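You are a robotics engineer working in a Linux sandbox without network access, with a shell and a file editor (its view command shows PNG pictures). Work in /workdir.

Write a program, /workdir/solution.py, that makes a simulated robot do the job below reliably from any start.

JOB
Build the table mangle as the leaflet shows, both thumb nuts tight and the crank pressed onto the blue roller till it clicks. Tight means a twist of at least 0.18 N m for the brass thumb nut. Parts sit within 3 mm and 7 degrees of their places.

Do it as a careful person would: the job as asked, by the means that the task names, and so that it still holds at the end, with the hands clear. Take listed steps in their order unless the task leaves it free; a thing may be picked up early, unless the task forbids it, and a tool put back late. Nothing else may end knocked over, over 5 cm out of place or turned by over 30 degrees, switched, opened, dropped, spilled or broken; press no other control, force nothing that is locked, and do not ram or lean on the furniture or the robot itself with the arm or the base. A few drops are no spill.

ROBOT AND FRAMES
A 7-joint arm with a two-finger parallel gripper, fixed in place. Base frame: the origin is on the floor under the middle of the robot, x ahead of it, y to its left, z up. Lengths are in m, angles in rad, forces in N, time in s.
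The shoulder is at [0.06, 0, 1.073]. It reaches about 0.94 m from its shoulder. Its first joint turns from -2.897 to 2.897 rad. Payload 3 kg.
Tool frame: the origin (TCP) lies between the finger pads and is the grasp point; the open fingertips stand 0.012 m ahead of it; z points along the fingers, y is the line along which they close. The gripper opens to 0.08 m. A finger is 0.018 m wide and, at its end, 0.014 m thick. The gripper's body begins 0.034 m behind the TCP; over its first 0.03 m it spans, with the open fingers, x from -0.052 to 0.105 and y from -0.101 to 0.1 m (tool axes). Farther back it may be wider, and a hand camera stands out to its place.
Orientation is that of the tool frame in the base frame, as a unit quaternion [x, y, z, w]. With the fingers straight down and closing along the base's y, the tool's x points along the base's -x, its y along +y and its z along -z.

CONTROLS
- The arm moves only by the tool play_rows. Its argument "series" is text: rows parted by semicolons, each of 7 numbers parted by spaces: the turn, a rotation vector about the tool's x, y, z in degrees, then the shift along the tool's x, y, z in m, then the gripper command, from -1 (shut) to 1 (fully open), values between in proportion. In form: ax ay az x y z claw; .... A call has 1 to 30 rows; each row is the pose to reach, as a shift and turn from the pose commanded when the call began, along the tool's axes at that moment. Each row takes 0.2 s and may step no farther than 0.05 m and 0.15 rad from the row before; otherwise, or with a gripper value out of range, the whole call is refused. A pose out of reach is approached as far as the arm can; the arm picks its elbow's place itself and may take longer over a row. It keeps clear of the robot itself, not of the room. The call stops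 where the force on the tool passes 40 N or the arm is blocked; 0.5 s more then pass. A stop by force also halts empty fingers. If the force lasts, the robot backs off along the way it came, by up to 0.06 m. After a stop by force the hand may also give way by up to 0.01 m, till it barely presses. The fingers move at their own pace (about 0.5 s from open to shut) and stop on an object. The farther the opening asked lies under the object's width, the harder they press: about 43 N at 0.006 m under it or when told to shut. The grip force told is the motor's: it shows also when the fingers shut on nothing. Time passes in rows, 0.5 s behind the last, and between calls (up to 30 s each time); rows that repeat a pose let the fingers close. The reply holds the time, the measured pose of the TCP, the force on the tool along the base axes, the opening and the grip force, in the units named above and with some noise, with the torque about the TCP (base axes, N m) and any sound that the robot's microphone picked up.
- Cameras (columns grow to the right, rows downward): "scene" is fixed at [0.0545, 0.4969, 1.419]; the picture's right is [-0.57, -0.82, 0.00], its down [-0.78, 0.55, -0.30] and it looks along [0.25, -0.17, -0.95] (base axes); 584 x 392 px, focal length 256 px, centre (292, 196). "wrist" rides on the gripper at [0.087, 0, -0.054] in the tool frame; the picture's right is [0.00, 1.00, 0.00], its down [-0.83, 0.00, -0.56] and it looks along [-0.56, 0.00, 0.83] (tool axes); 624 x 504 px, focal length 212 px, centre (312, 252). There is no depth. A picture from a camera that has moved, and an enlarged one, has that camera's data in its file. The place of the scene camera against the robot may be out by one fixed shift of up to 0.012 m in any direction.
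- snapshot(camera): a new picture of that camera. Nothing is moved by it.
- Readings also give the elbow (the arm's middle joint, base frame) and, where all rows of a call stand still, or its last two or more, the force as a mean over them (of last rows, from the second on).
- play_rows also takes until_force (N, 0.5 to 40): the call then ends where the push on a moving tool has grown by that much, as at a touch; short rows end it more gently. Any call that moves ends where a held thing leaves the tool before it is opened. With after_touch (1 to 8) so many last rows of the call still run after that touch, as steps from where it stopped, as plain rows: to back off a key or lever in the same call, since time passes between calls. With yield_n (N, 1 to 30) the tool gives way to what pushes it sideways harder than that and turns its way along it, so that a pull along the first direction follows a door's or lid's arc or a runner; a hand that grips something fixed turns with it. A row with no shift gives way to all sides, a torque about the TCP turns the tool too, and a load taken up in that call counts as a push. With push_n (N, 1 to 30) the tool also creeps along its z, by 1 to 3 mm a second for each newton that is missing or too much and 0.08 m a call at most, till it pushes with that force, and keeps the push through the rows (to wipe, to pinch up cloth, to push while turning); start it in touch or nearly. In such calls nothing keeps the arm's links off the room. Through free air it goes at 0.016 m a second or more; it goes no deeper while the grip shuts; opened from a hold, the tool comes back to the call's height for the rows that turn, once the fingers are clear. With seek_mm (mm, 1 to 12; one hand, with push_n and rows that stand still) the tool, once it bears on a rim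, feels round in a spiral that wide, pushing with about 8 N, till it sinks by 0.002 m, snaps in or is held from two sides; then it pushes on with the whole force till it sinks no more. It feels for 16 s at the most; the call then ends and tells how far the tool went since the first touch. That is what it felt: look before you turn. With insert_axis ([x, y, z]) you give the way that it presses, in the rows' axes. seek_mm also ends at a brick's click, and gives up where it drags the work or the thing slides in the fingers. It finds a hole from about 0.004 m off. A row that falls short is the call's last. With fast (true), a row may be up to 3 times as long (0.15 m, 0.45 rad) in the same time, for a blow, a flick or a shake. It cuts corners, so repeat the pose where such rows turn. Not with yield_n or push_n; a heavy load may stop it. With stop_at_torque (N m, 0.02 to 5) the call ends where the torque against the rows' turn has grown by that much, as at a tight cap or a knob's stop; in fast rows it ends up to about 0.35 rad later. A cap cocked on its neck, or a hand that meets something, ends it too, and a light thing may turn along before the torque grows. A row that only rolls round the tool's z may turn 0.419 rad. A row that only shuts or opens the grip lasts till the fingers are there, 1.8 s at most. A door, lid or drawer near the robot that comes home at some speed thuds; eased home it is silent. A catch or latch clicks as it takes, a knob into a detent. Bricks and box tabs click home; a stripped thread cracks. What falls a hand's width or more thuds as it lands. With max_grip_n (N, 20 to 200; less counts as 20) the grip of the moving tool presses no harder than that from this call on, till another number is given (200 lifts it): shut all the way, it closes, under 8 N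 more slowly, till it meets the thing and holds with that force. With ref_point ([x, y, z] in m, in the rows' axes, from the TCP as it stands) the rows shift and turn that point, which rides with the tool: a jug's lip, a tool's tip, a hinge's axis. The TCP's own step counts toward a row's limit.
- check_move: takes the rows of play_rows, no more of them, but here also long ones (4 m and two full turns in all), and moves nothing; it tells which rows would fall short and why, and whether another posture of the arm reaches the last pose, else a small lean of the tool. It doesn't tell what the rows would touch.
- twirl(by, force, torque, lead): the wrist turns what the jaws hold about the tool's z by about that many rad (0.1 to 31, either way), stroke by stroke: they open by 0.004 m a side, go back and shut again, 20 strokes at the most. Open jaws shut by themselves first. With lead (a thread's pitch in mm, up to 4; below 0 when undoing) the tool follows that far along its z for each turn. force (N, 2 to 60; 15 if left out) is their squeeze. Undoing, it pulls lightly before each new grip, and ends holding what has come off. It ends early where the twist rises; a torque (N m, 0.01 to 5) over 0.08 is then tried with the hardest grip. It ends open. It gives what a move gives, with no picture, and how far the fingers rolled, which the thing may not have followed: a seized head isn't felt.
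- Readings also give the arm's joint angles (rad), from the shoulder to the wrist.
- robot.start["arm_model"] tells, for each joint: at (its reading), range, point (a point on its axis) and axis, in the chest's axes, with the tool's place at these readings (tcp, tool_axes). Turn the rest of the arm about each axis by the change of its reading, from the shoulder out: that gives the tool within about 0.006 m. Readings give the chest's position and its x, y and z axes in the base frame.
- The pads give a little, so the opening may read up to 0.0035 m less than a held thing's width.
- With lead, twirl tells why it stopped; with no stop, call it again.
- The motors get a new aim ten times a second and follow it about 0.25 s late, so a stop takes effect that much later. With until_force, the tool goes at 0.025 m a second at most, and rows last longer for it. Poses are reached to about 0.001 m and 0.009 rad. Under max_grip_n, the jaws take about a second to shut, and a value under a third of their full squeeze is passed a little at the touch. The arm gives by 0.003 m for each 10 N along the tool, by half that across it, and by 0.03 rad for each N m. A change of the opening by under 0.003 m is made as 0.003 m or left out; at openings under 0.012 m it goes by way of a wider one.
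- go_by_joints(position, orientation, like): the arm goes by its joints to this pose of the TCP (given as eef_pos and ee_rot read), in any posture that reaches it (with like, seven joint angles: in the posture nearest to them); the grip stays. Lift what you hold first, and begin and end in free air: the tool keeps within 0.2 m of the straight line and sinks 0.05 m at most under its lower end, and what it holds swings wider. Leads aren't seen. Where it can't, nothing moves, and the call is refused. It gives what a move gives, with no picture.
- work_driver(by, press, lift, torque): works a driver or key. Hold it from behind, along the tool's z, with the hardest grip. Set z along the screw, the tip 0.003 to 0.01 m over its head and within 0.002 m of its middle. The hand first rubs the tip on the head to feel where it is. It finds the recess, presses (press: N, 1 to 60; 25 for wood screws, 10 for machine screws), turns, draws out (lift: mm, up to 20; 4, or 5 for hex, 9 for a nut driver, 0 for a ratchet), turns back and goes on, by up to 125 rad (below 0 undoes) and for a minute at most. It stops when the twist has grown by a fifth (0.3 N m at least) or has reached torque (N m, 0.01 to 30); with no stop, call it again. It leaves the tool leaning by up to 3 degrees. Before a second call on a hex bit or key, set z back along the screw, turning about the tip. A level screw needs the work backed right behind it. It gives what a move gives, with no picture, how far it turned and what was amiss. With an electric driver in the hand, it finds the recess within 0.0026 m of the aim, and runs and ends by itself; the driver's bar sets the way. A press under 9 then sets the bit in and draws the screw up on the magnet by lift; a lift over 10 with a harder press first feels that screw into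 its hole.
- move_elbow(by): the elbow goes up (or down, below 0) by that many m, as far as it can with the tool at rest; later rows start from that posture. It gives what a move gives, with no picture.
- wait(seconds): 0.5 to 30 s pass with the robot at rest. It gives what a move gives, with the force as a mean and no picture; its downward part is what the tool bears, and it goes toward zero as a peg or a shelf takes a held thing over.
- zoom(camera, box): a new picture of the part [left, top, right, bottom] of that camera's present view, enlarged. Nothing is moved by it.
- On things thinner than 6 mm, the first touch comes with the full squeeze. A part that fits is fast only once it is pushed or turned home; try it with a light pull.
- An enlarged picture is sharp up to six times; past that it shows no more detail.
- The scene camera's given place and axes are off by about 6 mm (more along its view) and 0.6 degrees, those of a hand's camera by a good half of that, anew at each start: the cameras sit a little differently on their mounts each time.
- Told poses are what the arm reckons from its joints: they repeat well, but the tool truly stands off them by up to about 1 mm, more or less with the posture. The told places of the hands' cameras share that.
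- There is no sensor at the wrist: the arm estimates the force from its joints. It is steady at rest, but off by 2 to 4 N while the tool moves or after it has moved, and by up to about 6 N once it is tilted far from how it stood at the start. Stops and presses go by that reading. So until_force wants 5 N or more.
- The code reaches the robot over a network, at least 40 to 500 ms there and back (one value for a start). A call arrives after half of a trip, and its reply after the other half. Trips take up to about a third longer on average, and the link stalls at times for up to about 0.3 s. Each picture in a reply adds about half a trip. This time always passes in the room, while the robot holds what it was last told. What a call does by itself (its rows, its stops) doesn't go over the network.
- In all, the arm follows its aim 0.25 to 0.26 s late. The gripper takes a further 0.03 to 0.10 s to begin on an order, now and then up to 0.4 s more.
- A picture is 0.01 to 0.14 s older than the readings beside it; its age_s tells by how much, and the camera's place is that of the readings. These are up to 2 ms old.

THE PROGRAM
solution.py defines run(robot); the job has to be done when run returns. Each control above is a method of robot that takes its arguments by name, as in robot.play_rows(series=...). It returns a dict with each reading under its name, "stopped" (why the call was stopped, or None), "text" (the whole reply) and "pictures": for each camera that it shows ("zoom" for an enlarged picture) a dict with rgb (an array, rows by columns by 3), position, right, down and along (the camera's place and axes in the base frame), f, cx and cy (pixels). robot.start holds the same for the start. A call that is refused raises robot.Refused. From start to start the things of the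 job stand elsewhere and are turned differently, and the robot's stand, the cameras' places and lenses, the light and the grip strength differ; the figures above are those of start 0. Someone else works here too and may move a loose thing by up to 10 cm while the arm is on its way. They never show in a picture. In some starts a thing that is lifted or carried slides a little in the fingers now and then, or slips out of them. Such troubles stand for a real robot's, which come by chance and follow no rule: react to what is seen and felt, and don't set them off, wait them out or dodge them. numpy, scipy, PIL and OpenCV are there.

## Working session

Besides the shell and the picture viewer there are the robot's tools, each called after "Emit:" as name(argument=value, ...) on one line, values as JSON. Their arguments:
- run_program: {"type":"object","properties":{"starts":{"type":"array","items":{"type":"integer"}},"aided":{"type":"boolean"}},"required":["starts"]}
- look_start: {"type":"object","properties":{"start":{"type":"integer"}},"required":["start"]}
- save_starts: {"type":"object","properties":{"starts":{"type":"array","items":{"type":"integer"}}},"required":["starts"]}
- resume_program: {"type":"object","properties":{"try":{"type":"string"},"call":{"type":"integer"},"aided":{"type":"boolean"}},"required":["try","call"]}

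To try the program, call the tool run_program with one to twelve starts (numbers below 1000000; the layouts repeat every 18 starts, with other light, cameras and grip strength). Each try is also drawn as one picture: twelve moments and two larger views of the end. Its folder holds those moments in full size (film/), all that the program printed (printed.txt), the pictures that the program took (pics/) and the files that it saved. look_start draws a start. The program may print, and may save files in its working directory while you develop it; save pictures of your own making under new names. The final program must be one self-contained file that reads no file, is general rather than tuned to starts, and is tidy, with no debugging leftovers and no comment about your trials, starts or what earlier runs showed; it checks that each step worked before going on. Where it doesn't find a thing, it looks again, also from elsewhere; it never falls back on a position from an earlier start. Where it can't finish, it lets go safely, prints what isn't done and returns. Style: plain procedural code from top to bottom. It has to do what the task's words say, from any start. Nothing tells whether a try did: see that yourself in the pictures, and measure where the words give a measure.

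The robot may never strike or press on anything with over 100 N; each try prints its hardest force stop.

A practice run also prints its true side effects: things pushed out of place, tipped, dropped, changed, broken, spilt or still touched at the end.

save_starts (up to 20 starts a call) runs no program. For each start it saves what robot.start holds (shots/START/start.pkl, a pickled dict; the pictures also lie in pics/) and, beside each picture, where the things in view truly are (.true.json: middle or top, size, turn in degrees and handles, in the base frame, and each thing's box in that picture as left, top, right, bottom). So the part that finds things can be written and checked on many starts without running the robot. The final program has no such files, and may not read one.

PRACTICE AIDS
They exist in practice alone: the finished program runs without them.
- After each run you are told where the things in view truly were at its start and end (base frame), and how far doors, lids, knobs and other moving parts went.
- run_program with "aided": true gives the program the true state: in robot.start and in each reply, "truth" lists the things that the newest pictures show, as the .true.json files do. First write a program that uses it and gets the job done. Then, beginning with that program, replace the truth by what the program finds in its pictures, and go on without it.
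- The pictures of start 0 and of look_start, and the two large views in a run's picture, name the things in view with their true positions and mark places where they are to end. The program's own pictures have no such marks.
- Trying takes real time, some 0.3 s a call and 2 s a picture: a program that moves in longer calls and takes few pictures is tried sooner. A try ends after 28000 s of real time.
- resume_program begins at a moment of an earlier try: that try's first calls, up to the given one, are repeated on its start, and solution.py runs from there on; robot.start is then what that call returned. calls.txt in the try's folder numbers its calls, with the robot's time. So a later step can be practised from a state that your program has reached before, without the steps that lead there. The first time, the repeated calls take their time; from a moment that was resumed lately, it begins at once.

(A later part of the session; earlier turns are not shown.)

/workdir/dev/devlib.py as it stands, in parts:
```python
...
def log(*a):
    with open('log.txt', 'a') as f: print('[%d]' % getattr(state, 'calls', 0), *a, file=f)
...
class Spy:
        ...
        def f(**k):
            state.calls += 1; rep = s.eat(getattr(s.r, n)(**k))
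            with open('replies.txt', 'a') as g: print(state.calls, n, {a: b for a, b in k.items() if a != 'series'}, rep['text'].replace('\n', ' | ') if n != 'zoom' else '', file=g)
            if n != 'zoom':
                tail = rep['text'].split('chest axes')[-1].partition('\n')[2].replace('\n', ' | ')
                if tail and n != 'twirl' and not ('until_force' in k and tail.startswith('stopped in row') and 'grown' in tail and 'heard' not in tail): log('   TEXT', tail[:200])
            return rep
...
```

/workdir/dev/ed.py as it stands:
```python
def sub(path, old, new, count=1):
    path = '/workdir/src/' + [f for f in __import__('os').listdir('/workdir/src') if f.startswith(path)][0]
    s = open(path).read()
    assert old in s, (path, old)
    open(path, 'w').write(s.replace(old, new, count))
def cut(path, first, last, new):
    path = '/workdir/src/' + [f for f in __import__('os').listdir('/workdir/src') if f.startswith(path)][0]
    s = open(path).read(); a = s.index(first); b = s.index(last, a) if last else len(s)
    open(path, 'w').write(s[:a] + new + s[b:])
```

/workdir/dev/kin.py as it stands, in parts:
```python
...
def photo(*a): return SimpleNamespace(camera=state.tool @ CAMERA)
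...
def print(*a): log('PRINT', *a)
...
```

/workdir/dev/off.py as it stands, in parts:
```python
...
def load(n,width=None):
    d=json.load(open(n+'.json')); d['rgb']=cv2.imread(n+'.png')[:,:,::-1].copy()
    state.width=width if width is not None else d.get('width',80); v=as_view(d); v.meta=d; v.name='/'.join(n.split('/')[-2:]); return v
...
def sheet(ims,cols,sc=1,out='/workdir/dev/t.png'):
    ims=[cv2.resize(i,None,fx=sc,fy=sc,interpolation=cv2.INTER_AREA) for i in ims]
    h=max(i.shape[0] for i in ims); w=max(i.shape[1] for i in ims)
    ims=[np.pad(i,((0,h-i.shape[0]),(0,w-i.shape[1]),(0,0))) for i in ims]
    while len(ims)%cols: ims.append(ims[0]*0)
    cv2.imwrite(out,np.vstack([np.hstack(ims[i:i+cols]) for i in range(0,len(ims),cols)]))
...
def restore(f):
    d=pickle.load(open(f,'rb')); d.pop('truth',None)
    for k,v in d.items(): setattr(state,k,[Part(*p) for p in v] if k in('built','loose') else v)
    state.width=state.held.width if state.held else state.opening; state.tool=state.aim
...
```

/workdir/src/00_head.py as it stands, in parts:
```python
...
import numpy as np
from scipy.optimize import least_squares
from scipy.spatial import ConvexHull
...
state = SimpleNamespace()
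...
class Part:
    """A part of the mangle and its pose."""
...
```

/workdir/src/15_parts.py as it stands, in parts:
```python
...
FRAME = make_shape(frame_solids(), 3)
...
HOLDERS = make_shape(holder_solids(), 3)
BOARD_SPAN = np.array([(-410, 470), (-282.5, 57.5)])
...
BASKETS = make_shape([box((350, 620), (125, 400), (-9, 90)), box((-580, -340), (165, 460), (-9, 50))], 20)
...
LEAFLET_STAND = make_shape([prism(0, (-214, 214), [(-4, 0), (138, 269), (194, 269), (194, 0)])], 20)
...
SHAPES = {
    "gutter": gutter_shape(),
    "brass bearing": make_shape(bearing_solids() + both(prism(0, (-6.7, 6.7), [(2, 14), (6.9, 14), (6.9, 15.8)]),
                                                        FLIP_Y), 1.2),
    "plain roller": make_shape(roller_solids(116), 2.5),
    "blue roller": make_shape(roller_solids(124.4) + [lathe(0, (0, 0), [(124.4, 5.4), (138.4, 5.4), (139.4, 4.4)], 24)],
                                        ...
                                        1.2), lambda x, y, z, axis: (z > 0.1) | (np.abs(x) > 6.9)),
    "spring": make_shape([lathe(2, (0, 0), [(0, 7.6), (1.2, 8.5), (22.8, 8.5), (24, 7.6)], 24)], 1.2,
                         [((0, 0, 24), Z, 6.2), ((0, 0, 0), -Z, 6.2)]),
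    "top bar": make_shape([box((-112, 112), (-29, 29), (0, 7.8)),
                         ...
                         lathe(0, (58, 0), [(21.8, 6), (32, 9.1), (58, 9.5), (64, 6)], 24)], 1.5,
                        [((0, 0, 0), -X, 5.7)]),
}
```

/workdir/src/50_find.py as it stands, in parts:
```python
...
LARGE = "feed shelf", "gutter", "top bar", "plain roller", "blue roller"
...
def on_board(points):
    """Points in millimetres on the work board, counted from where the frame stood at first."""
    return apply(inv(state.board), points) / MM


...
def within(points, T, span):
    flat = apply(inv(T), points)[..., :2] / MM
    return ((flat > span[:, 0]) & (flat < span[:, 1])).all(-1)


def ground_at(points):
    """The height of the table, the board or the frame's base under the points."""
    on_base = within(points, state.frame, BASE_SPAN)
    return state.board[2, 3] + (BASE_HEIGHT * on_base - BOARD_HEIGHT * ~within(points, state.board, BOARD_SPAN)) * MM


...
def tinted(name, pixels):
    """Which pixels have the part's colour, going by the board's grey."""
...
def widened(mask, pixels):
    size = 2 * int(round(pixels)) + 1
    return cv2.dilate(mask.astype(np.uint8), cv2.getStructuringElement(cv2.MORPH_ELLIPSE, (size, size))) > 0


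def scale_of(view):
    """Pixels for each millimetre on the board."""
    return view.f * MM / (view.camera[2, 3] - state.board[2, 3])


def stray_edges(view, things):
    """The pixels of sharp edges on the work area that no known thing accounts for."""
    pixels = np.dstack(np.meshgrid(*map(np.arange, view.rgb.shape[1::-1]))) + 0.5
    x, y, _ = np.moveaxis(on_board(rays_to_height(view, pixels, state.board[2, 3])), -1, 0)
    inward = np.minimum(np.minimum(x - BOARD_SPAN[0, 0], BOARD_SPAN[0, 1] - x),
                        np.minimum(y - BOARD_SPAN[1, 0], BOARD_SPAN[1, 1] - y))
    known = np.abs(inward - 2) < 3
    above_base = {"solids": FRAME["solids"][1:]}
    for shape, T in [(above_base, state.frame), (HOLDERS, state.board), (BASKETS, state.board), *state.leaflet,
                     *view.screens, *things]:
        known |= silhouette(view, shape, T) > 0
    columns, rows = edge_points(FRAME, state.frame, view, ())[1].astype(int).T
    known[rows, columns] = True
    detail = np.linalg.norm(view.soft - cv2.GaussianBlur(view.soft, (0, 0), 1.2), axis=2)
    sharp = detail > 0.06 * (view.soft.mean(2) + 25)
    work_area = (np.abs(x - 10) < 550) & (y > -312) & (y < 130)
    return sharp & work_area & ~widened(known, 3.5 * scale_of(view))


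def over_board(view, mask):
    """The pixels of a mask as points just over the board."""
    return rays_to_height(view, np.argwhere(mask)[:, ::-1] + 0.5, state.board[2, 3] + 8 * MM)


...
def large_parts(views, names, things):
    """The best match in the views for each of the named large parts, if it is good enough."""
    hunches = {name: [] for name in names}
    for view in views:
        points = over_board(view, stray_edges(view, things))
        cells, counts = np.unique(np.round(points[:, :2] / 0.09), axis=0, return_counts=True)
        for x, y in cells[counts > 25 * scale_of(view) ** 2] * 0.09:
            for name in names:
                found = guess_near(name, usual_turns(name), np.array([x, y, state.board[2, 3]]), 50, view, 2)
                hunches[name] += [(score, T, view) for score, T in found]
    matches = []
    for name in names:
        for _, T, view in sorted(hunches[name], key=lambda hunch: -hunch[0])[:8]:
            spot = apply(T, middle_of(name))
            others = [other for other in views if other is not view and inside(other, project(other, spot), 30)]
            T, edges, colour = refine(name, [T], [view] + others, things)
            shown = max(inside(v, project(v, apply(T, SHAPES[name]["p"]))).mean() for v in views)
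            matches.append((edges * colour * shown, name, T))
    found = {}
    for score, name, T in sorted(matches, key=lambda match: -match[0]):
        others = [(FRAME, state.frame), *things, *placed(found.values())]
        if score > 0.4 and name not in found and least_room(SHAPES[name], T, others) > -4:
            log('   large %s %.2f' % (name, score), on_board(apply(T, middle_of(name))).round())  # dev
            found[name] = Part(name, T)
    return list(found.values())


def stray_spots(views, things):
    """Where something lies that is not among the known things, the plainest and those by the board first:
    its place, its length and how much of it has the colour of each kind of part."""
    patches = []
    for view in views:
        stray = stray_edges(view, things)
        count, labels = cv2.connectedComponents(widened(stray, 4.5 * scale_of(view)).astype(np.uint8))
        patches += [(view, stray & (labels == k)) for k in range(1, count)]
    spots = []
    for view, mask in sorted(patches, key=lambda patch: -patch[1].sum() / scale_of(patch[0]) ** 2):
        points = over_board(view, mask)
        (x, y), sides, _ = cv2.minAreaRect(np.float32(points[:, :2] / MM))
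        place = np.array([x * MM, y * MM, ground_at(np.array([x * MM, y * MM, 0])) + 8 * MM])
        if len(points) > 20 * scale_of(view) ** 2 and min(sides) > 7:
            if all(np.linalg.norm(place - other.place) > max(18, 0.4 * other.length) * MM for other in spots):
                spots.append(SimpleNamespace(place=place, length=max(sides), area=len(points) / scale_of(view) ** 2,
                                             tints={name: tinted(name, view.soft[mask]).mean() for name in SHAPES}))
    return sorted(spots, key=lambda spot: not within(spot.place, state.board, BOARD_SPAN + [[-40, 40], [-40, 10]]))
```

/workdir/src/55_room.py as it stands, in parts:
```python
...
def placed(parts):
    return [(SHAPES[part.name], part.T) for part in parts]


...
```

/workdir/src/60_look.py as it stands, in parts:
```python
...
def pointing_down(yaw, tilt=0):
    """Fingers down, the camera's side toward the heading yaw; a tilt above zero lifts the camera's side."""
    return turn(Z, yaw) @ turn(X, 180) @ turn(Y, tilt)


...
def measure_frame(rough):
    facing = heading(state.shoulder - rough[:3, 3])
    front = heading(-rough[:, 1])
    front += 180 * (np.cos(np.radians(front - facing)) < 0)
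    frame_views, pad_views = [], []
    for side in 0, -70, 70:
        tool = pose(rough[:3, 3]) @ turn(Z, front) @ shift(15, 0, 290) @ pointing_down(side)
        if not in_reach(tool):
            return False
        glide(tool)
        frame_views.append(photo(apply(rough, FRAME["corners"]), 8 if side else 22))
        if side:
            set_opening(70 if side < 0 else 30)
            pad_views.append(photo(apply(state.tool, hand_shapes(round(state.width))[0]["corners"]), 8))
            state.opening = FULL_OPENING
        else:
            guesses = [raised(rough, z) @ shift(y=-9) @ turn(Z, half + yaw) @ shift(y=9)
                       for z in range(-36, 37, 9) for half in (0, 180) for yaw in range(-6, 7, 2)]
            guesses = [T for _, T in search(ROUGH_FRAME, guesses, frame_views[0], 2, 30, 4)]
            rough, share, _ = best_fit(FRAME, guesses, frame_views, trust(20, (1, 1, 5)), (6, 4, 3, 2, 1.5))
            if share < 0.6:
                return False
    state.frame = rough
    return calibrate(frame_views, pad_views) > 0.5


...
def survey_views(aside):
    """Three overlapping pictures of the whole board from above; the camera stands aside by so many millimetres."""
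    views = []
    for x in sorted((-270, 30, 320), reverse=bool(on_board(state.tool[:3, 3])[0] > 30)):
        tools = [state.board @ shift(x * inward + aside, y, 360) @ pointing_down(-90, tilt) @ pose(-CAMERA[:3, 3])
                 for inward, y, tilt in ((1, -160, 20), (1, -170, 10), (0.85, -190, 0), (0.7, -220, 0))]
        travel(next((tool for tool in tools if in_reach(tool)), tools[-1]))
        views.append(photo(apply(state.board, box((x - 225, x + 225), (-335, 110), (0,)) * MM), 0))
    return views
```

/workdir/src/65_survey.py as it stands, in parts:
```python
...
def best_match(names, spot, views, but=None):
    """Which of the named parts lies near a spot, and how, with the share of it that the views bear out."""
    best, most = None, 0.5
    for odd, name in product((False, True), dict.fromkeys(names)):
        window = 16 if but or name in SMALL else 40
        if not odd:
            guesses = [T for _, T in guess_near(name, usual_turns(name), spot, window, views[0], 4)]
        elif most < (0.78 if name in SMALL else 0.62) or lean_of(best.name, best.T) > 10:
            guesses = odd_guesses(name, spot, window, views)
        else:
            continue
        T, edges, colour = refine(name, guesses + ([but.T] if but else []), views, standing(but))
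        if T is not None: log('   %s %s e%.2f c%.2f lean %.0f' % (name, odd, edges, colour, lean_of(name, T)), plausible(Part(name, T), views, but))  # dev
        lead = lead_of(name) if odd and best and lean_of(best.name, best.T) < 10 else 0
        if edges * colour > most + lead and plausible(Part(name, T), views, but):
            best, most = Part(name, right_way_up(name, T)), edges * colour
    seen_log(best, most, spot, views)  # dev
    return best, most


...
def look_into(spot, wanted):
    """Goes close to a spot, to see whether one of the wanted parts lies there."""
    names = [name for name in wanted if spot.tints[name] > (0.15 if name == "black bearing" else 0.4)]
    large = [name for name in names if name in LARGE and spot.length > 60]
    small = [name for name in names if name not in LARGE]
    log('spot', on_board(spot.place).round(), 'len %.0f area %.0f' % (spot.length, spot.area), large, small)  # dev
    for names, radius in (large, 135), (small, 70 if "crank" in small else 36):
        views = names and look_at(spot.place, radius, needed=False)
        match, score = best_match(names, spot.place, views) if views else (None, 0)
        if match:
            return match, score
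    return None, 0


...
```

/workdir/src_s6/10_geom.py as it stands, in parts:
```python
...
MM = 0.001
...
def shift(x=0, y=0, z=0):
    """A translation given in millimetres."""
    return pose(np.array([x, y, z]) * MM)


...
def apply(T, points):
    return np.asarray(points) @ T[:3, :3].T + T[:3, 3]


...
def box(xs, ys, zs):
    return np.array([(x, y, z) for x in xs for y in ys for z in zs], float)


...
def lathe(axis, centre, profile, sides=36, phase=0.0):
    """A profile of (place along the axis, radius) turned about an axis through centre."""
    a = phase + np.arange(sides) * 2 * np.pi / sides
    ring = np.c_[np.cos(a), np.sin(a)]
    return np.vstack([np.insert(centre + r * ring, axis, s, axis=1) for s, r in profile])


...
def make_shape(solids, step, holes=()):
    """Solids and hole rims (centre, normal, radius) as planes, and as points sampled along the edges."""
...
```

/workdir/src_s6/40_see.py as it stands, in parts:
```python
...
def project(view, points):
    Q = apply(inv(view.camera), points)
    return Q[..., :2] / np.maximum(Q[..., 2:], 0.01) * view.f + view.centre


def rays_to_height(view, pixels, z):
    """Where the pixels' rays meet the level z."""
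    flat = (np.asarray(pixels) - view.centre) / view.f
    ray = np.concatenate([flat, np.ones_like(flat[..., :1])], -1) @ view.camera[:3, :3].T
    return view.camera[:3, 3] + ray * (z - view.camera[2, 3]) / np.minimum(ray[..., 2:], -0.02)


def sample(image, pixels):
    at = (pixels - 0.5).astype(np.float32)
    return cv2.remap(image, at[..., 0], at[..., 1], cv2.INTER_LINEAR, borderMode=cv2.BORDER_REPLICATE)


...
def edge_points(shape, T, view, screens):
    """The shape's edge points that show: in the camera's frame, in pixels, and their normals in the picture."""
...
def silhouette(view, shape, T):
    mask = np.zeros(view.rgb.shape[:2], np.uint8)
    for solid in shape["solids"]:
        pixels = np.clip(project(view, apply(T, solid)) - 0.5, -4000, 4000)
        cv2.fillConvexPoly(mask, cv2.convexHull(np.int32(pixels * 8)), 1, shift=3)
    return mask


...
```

```bash
cd /workdir; cp -r src src_s7; cat > /tmp/e.py <<'E'
exec(open('/workdir/dev/ed.py').read())
# calibration baseline
sub('60', 'shift(15, 0, 290) @ pointing_down(side)', 'shift(15, 1.6 * side, 290) @ pointing_down(side)')
# spring model
sub('15', '[(0, 7.6), (1.2, 8.5), (22.8, 8.5), (24, 7.6)], 24)], 1.2,\n                         [((0, 0, 24), Z, 6.2), ((0, 0, 0), -Z, 6.2)]),', '[(0, 7.6), (1.2, 8.5), (22.8, 8.5), (24, 7.6)], 24)], 1.2,\n                         [((0, 0, 24), Z, 6.2), ((0, 0, 0), -Z, 6.2)]),')
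sub('15', '''                        [((0, 0, 0), -X, 5.7)]),
}
''', '''                        [((0, 0, 0), -X, 5.7)]),
}
TOP_COIL = make_shape([lathe(2, (0, 0), [(20, 7), (21, 8.5)])], 0.7)
''')
# stray detection
cut('50', 'def stray_edges(', 'def over_board(', '''def board_places(view):
    """For each pixel, the x and y at which it shows the board."""
    pixels = np.dstack(np.meshgrid(*map(np.arange, view.rgb.shape[1::-1]))) + 0.5
    return on_board(rays_to_height(view, pixels, state.board[2, 3]))[..., :2]


def standing_out(view):
    """The pixels that are unlike what lies along the board from them, and also unlike what lies across it."""
    corner = np.array([-560, -340, 0])
    grid = corner + 2 * np.dstack(np.meshgrid(np.arange(570), np.arange(250), [0]))
    flat = np.log(sample(view.soft, project(view, apply(state.board, grid * MM))) + 25)
    unlike = [np.linalg.norm(flat - median_filter(flat, size), axis=2) for size in ((1, 61, 1), (61, 1, 1))]
    return sample(np.minimum(*unlike), (board_places(view) - corner[:2]) / 2 + 0.5) > 0.3


def stray_pixels(view, things):
    """The pixels of the work area that stand out or show a sharp edge, and that no known thing accounts for."""
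    x, y = np.moveaxis(board_places(view), -1, 0)
    inward = np.minimum(np.minimum(x - BOARD_SPAN[0, 0], BOARD_SPAN[0, 1] - x),
                        np.minimum(y - BOARD_SPAN[1, 0], BOARD_SPAN[1, 1] - y))
    known = np.zeros(x.shape, bool)
    above_base = {"solids": FRAME["solids"][1:]}
    for shape, T in [(above_base, state.frame), (HOLDERS, state.board), (BASKETS, state.board), *state.leaflet,
                     *view.screens, *things]:
        known |= silhouette(view, shape, T) > 0
    columns, rows = edge_points(FRAME, state.frame, view, ())[1].astype(int).T
    known[rows, columns] = True
    detail = np.linalg.norm(view.soft - cv2.GaussianBlur(view.soft, (0, 0), 1.2), axis=2)
    sharp = (detail > 0.06 * (view.soft.mean(2) + 25)) & (np.abs(inward - 2) > 10)
    off_base = silhouette(view, {"solids": FRAME["solids"][:1]}, state.frame) == 0
    work_area = (np.abs(x - 10) < 550) & (y > -312) & (y < 130)
    return (sharp | view.odd & off_base) & work_area & ~widened(known, 3.5 * scale_of(view))


''')
sub('50', 'points = over_board(view, stray_edges(view, things))', 'points = over_board(view, stray_pixels(view, things))')
sub('50', 'stray = stray_edges(view, things)', 'stray = stray_pixels(view, things)')
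sub('00', 'from scipy.optimize', 'from scipy.ndimage import median_filter\nfrom scipy.optimize')
sub('60', '''        views.append(photo(apply(state.board, box((x - 225, x + 225), (-335, 110), (0,)) * MM), 0))
''', '''        views.append(photo(apply(state.board, box((x - 225, x + 225), (-335, 110), (0,)) * MM), 0))
        views[-1].odd = standing_out(views[-1])
''')
E
python /tmp/e.py; ls runs/*/wide*_0.png | wc -l; ls runs/*/wide*_0.png | tr '\n' ' '; grep -n "def stray_spots" -A22 src/50_find.py | head -5
```

```text
83
runs/027_start0/wide018_0.png runs/027_start0/wide096_0.png runs/027_start0/wide148_0.png runs/027_start0/wide183_0.png runs/027_start0/wide205_0.png runs/027_start0/wide232_0.png runs/027_start0/wide254_0.png runs/027_start0/wide272_0.png runs/027_start0/wide298_0.png runs/027_start0/wide316_0.png runs/027_start0/wide342_0.png runs/027_start2/wide018_0.png runs/027_start2/wide096_0.png runs/027_start2/wide145_0.png runs/027_start2/wide168_0.png runs/027_start2/wide200_0.png runs/027_start2/wide226_0.png runs/027_start2/wide248_0.png runs/027_start2/wide275_0.png runs/027_start2/wide301_0.png runs/027_start2/wide324_0.png runs/027_start3/wide018_0.png runs/027_start3/wide161_0.png runs/027_start3/wide175_0.png runs/027_start3/wide197_0.png runs/027_start3/wide215_0.png runs/027_start3/wide237_0.png runs/027_start3/wide259_0.png runs/027_start3/wide281_0.png runs/028_start0/wide018_0.png runs/028_start11/wide018_0.png runs/028_start2/wide018_0.png runs/028_start2/wide149_0.png runs/028_start3/wide018_0.png runs/029_start11/wide018_0.png runs/029_start11/wide078_0.png runs/029_start11/wide111_0.png runs/029_start11/wide134_0.png runs/029_start11/wide161_0.png runs/029_start11/wide192_0.png runs/029_start11/wide220_0.png runs/029_start3/wide018_0.png runs/029_start3/wide377_0.png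 runs/029_start3/wide383_0.png runs/029_start3/wide389_0.png runs/029_start3/wide395_0.png runs/029_start3/wide401_0.png runs/029_start3/wide407_0.png runs/030_start13/wide018_0.png runs/030_start13/wide332_0.png runs/030_start14/wide018_0.png runs/030_start4/wide018_0.png runs/030_start4/wide077_0.png runs/030_start4/wide104_0.png runs/030_start4/wide118_0.png runs/030_start4/wide132_0.png runs/030_start4/wide146_0.png runs/030_start4/wide161_0.png runs/030_start4/wide175_0.png runs/030_start7/wide018_0.png runs/030_start7/wide080_0.png runs/033_start58/wide018_0.png runs/033_start58/wide321_0.png runs/033_start58/wide364_0.png runs/033_start61/wide018_0.png runs/033_start65/wide018_0.png runs/033_start65/wide102_0.png runs/033_start68/wide018_0.png runs/033_start68/wide244_0.png runs/033_start68/wide293_0.png runs/033_start68/wide399_0.png runs/033_start68/wide464_0.png runs/033_start68/wide500_0.png runs/033_start68/wide539_0.png runs/033_start68/wide581_0.png runs/033_start68/wide662_0.png runs/033_start68/wide701_0.png runs/033_start68/wide732_0.png runs/033_start68/wide762_0.png runs/033_start68/wide806_0.png runs/033_start68/wide840_0.png runs/033_start68/wide875_0.png runs/033_start68/wide919_0.png 180:def stray_spots(views, things):
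181-    """Where something lies that is not among the known things, the plainest and those by the board first:
182-    its place, its length and how much of it has the colour of each kind of part."""
183-    patches = []
184-    for view in views:
```

```bash
cd /workdir; cat > /tmp/e.py <<'E'
exec(open('/workdir/dev/ed.py').read())
cut('50', 'def stray_spots(', None, '''def spot_of(view, mask):
    """Where a patch of pixels lies, its length and how much of it has the colour of each kind of part."""
    (x, y), sides, _ = cv2.minAreaRect(np.float32(over_board(view, mask)[:, :2] / MM))
    place = np.array([x * MM, y * MM, ground_at(np.array([x * MM, y * MM, 0])) + 8 * MM])
    return SimpleNamespace(place=place, length=max(sides), breadth=min(sides), area=mask.sum() / scale_of(view) ** 2,
                           tints={name: tinted(name, view.soft[mask]).mean() for name in SHAPES})


def pieces_of(view, mask):
    """A patch of pixels, and where it is long enough for several small parts, also its pieces."""
    whole = spot_of(view, mask)
    count = min(4, int(whole.length / 25))
    if count < 2:
        return [whole]
    labels = np.full(mask.shape, -1)
    labels[mask] = kmeans2(over_board(view, mask), count, minit="++", seed=0)[1]
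    pieces = [spot_of(view, labels == k) for k in np.unique(labels[mask])]
    for piece in pieces:
        piece.area /= 2
    return [whole] + pieces


def stray_spots(views, things):
    """The spots where something lies that is not among the known things; the plainest and those by the board first."""
    found = []
    for view in views:
        stray = stray_pixels(view, things)
        count, labels = cv2.connectedComponents(widened(stray, 4.5 * scale_of(view)).astype(np.uint8))
        patches = (stray & (labels == k) for k in range(1, count))
        found += [spot for mask in patches if mask.sum() > 20 * scale_of(view) ** 2 for spot in pieces_of(view, mask)]
    spots = []
    for spot in sorted(found, key=lambda spot: -spot.area):
        if spot.breadth > 7 and all(np.linalg.norm(spot.place - other.place) > 16 * MM for other in spots):
            spots.append(spot)
    return sorted(spots, key=lambda spot: not within(spot.place, state.board, BOARD_SPAN + [[-40, 40], [-40, 10]]))
''')
sub('00', 'from scipy.ndimage', 'from scipy.cluster.vq import kmeans2\nfrom scipy.ndimage')
sub('65', 'names = [name for name in wanted if', 'names = [name for name in dict.fromkeys(wanted) if')
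sub('65', 'product((False, True), dict.fromkeys(names))', 'product((False, True), names)')
E
python /tmp/e.py; cat > dev/o_spots.py <<'E'
exec(open('/workdir/dev/off.py').read())
ims=[]
for d in sys.argv[1:]:
    w=sorted(glob.glob(d+'/wide*_0.png'))[0]; n=w.split('wide')[1][:3]
    restore(d+'/cp%s.pkl'%n); state.built=[]; state.loose=[]; state.held=None
    if not hasattr(state,'board') or 'board' not in pickle.load(open(d+'/cp%s.pkl'%n,'rb')): state.board=state.frame; state.leaflet=[(LEAFLET_STAND,state.board@shift(20,125,-9))]
    tr=[t for t in pickle.load(open(d+'/cp%s.pkl'%n,'rb')).get('truth',[]) if t['n'] in SHAPES]
    vs=[load(d+'/wide%s_%d'%(n,i),80) for i in range(3)]
    t0=time.time()
    for v in vs: v.odd=standing_out(v)
    t1=time.time()
    cache_f=d+'/large.pkl'
    if os.path.exists(cache_f): L=[Part(*p) for p in pickle.load(open(cache_f,'rb'))]
    else:
        L=large_parts(vs,list(LARGE),[]); pickle.dump([(p.name,p.T) for p in L],open(cache_f,'wb'))
    t2=time.time(); sp=stray_spots(vs,placed(L))
    out=[]
    for t in tr:
        if t['n'] in LARGE: continue
        ds=[np.linalg.norm((s.place-t['centre'])[:2])/MM for s in sp]; k=int(np.argmin(ds))
        out.append('%s#%d:%.0f(%.2f)'%(t['n'][:5],k,ds[k],sp[k].tints[t['n']]))
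    print(d[-11:],len(L),len(sp),' '.join(out),'t %.1f %.1f %.1f'%(t1-t0,t2-t1,time.time()-t2))
    print('      areas',[round(s.area) for s in sp])
    for v in vs:
        im=v.rgb[:,:,::-1].copy(); m=stray_pixels(v,placed(L)); im[m]=im[m]//2+np.array([127,0,127],np.uint8); ims.append(im)
sheet(ims[:9],3,.85)
E
python dev/o_spots.py runs/033_start68 runs/033_start65 runs/030_start13 2>&1 | grep -v large
```

```text
033_start68 5 42 brass#4:1(0.61) black#2:9(0.99) sprin#19:5(0.99) brass#6:1(0.86) black#7:3(1.00) sprin#8:3(0.96) thumb#18:2(0.60) thumb#25:7(0.68) crank#0:3(1.00) t 1.4 29.6 0.4
      areas [2293, 1642, 1612, 1582, 1523, 1521, 1121, 1056, 628, 615, 599, 589, 422, 395, 386, 360, 343, 305, 298, 291, 274, 261, 261, 254, 238, 225, 198, 196, 175, 160, 143, 99, 85, 84, 78, 75, 72, 71, 55, 46, 32, 323]
033_start65 5 21 brass#1:4(1.00) black#5:1(0.95) sprin#13:3(1.00) brass#2:3(0.68) black#8:5(0.58) sprin#6:5(0.40) thumb#7:1(0.84) thumb#4:0(0.71) crank#0:11(1.00) t 1.2 25.0 0.3
      areas [2469, 1263, 1183, 1130, 1128, 1068, 1060, 942, 928, 617, 389, 380, 321, 219, 170, 167, 150, 138, 136, 125, 27]
030_start13 5 19 brass#4:1(0.77) black#3:2(1.00) sprin#10:2(1.00) brass#5:2(0.65) black#1:4(0.94) sprin#8:1(1.00) thumb#2:1(0.69) thumb#6:3(0.68) crank#0:10(1.00) t 1.2 24.5 0.3
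      areas [1860, 1558, 1458, 1179, 1163, 1105, 869, 808, 652, 508, 229, 217, 174, 154, 153, 137, 104, 99, 76]
```

View /workdir/dev/t.png

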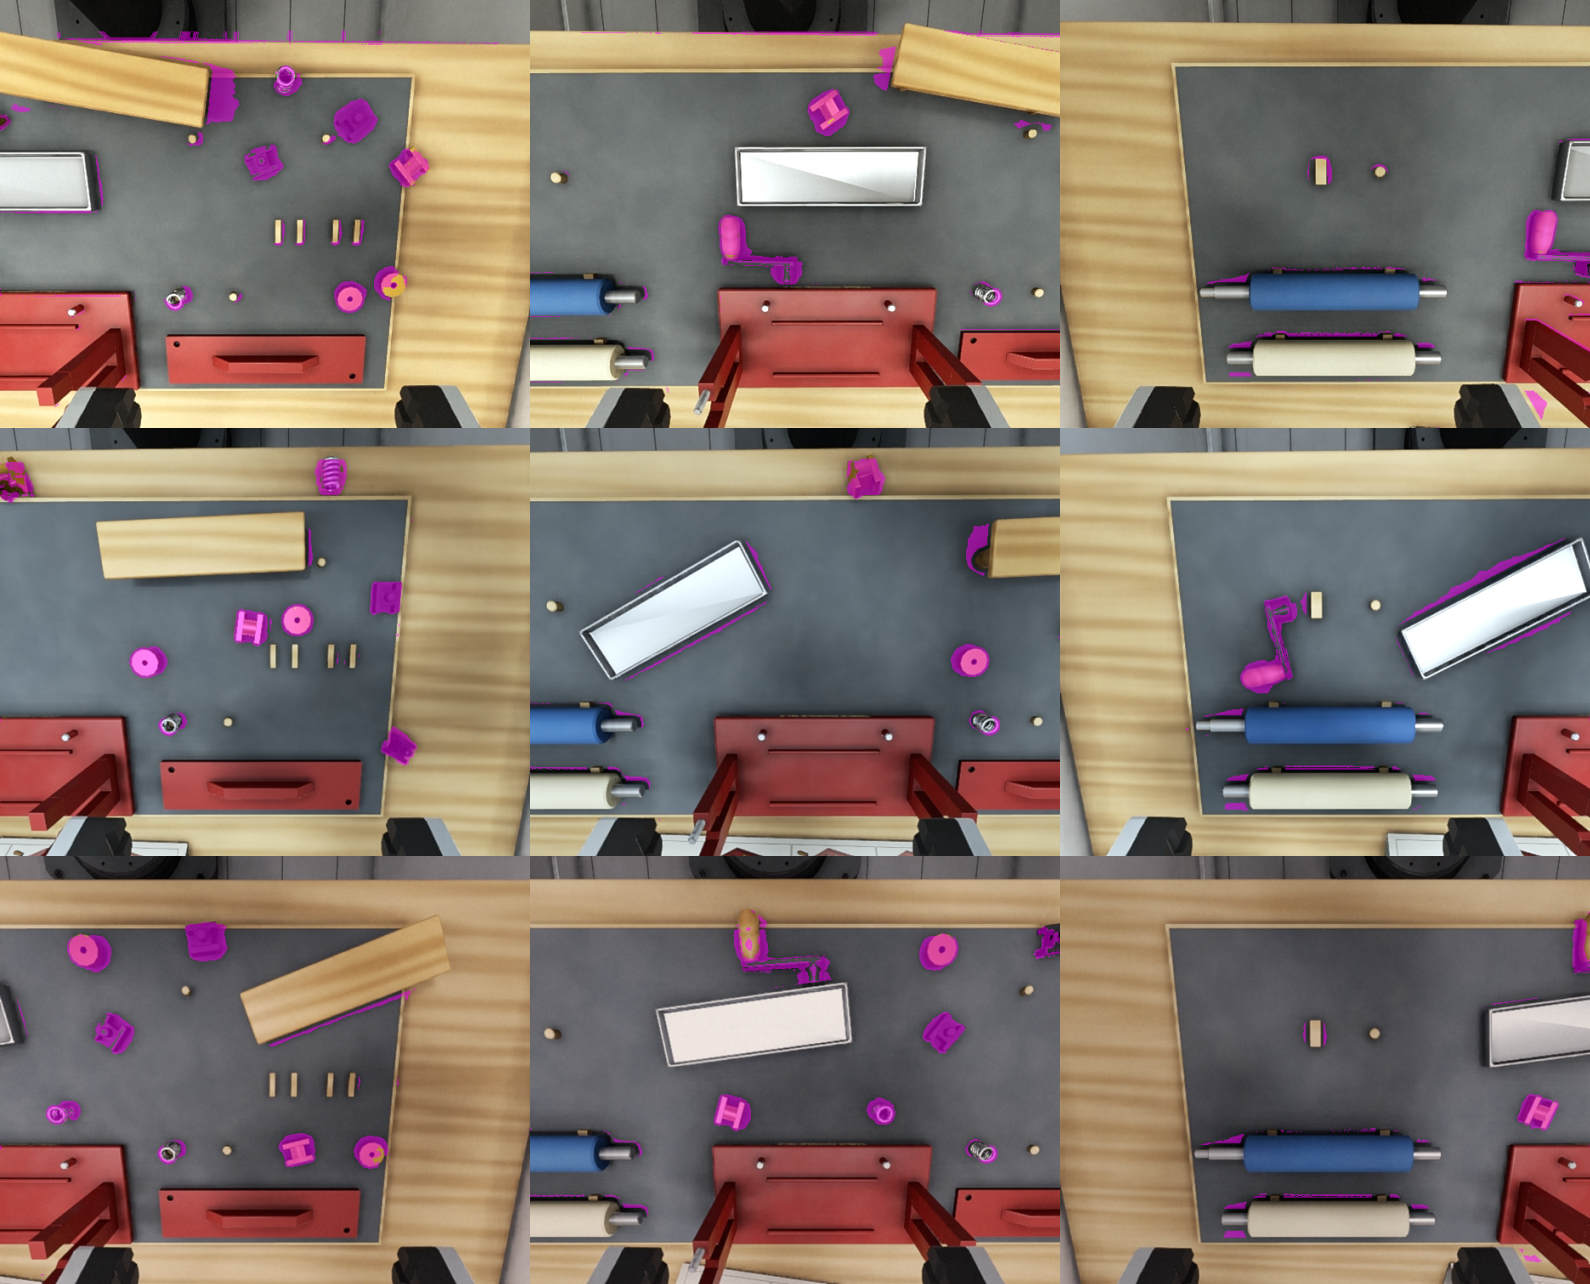

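```bash
cd /workdir; cat > /tmp/e.py <<'E'
exec(open('/workdir/dev/ed.py').read())
sub('50', '''(np.abs(inward - 2) > 10)
    off_base = silhouette(view, {"solids": FRAME["solids"][:1]}, state.frame) == 0
    work_area = (np.abs(x - 10) < 550) & (y > -312) & (y < 130)
    return (sharp | view.odd & off_base) & work_area & ~widened(known, 3.5 * scale_of(view))
''', '''(np.abs(inward - 2) > 10) & (y > -300)
    shaded = widened(known | silhouette(view, FRAME, state.frame), 9 * scale_of(view))
    work_area = (np.abs(x - 10) < 550) & (y > -312) & (y < 130)
    return work_area & (sharp & ~widened(known, 3.5 * scale_of(view)) | view.odd & ~shaded)
''')
E
python /tmp/e.py; python dev/o_spots.py runs/033_start68 runs/033_start65 runs/030_start13 runs/033_start58 runs/033_start61 runs/030_start7 runs/030_start4 runs/028_start0 runs/028_start2 runs/028_start3 runs/030_start14 2>&1 | grep -v "^   large"
```

```text
033_start68 5 26 brass#2:1(0.61) black#1:9(0.99) sprin#16:6(0.99) brass#5:1(0.86) black#6:3(1.00) sprin#7:3(0.96) thumb#13:2(0.60) thumb#17:7(0.68) crank#0:2(1.00) t 1.4 0.0 0.4
      areas [2227, 1576, 1523, 1521, 1208, 1121, 1056, 628, 578, 408, 380, 337, 322, 298, 251, 238, 228, 225, 191, 94, 72, 67, 66, 63, 44, 43]
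033_start65 5 14 brass#1:3(1.00) black#4:1(0.95) sprin#12:4(1.00) brass#2:3(0.69) black#7:5(0.58) sprin#5:5(0.38) thumb#6:1(0.84) thumb#3:0(0.71) crank#0:10(1.00) t 1.2 0.0 0.2
      areas [2381, 1245, 1165, 1128, 1068, 995, 942, 928, 419, 291, 241, 218, 154, 103]
030_start13 5 11 brass#4:1(0.77) black#3:2(1.00) sprin#10:1(1.00) brass#5:2(0.65) black#1:4(0.94) sprin#8:1(1.00) thumb#2:1(0.69) thumb#6:3(0.68) crank#0:9(1.00) t 1.1 0.0 0.2
      areas [1743, 1558, 1458, 1179, 1163, 1105, 869, 808, 652, 256, 144]
033_start58 5 15 brass#9:8(0.84) black#3:2(0.92) sprin#13:3(1.00) brass#4:2(0.60) black#7:1(0.68) sprin#0:6(0.46) thumb#6:1(0.34) thumb#5:3(0.73) crank#1:12(1.00) t 1.4 19.3 0.3
      areas [2238, 2178, 1954, 1516, 1279, 1220, 1139, 1094, 616, 531, 373, 368, 277, 150, 75]
033_start61 5 14 brass#4:2(0.73) black#7:2(1.00) sprin#12:1(1.00) brass#2:2(0.59) black#3:3(1.00) sprin#6:4(1.00) thumb#5:1(0.71) thumb#1:2(0.68) crank#0:9(0.99) t 1.3 21.1 0.2
      areas [2829, 1536, 1282, 1251, 1183, 990, 818, 743, 685, 274, 265, 156, 147, 104]
/030_start7 5 14 brass#4:1(0.71) black#7:2(1.00) sprin#12:1(1.00) brass#1:1(0.57) black#3:3(1.00) sprin#6:3(1.00) thumb#5:1(0.72) thumb#2:1(0.69) crank#0:10(0.99) t 1.0 22.6 0.3
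      areas [2905, 1522, 1490, 1197, 1183, 930, 855, 817, 768, 299, 271, 253, 160, 114]
/030_start4 5 16 brass#9:6(0.87) black#3:3(0.93) sprin#13:3(1.00) brass#4:3(0.67) black#7:1(0.67) sprin#1:6(0.48) thumb#5:3(0.72) thumb#6:4(0.76) crank#0:1(0.97) t 1.0 19.3 0.3
      areas [2247, 2043, 1920, 1514, 1351, 1215, 1208, 1072, 594, 519, 389, 379, 372, 146, 111, 82]
/028_start0 5 16 brass#2:3(0.76) black#12:4(1.00) sprin#14:7(1.00) brass#1:1(0.78) black#4:1(0.86) sprin#8:4(0.99) thumb#6:4(1.00) thumb#3:1(0.71) crank#0:11(1.00) t 1.1 21.9 0.2
      areas [3674, 1633, 1332, 1063, 973, 861, 817, 663, 636, 451, 428, 350, 157, 137, 135, 72]
/028_start2 5 17 brass#2:0(0.59) black#6:5(0.68) sprin#14:11(1.00) brass#4:2(0.65) black#3:1(0.92) sprin#7:5(0.95) thumb#9:5(0.99) thumb#5:4(0.65) crank#0:3(0.96) t 1.0 17.3 0.3
      areas [2853, 2575, 1732, 1098, 1056, 748, 742, 697, 592, 545, 419, 415, 200, 178, 148, 113, 31]
/028_start3 5 25 brass#4:2(0.70) black#2:2(1.00) sprin#11:4(1.00) brass#3:3(0.72) black#1:3(0.72) sprin#6:2(1.00) thumb#9:4(0.67) thumb#5:3(0.64) crank#12:9(1.00) t 1.2 22.6 0.4
      areas [2470, 1593, 1349, 1235, 1208, 778, 713, 382, 295, 272, 242, 127, 110, 106, 983, 866, 234, 146, 123, 123, 121, 115, 111, 107, 100]
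030_start14 5 17 sprin#7:4(0.93) brass#3:1(0.64) black#2:1(1.00) sprin#15:2(1.00) brass#5:3(0.86) black#4:3(1.00) thumb#11:6(0.57) thumb#14:7(0.86) crank#0:5(0.89) t 1.1 21.8 0.3
      areas [2045, 1568, 1482, 1460, 1049, 1035, 1028, 584, 378, 314, 303, 293, 255, 251, 236, 141, 72]
```

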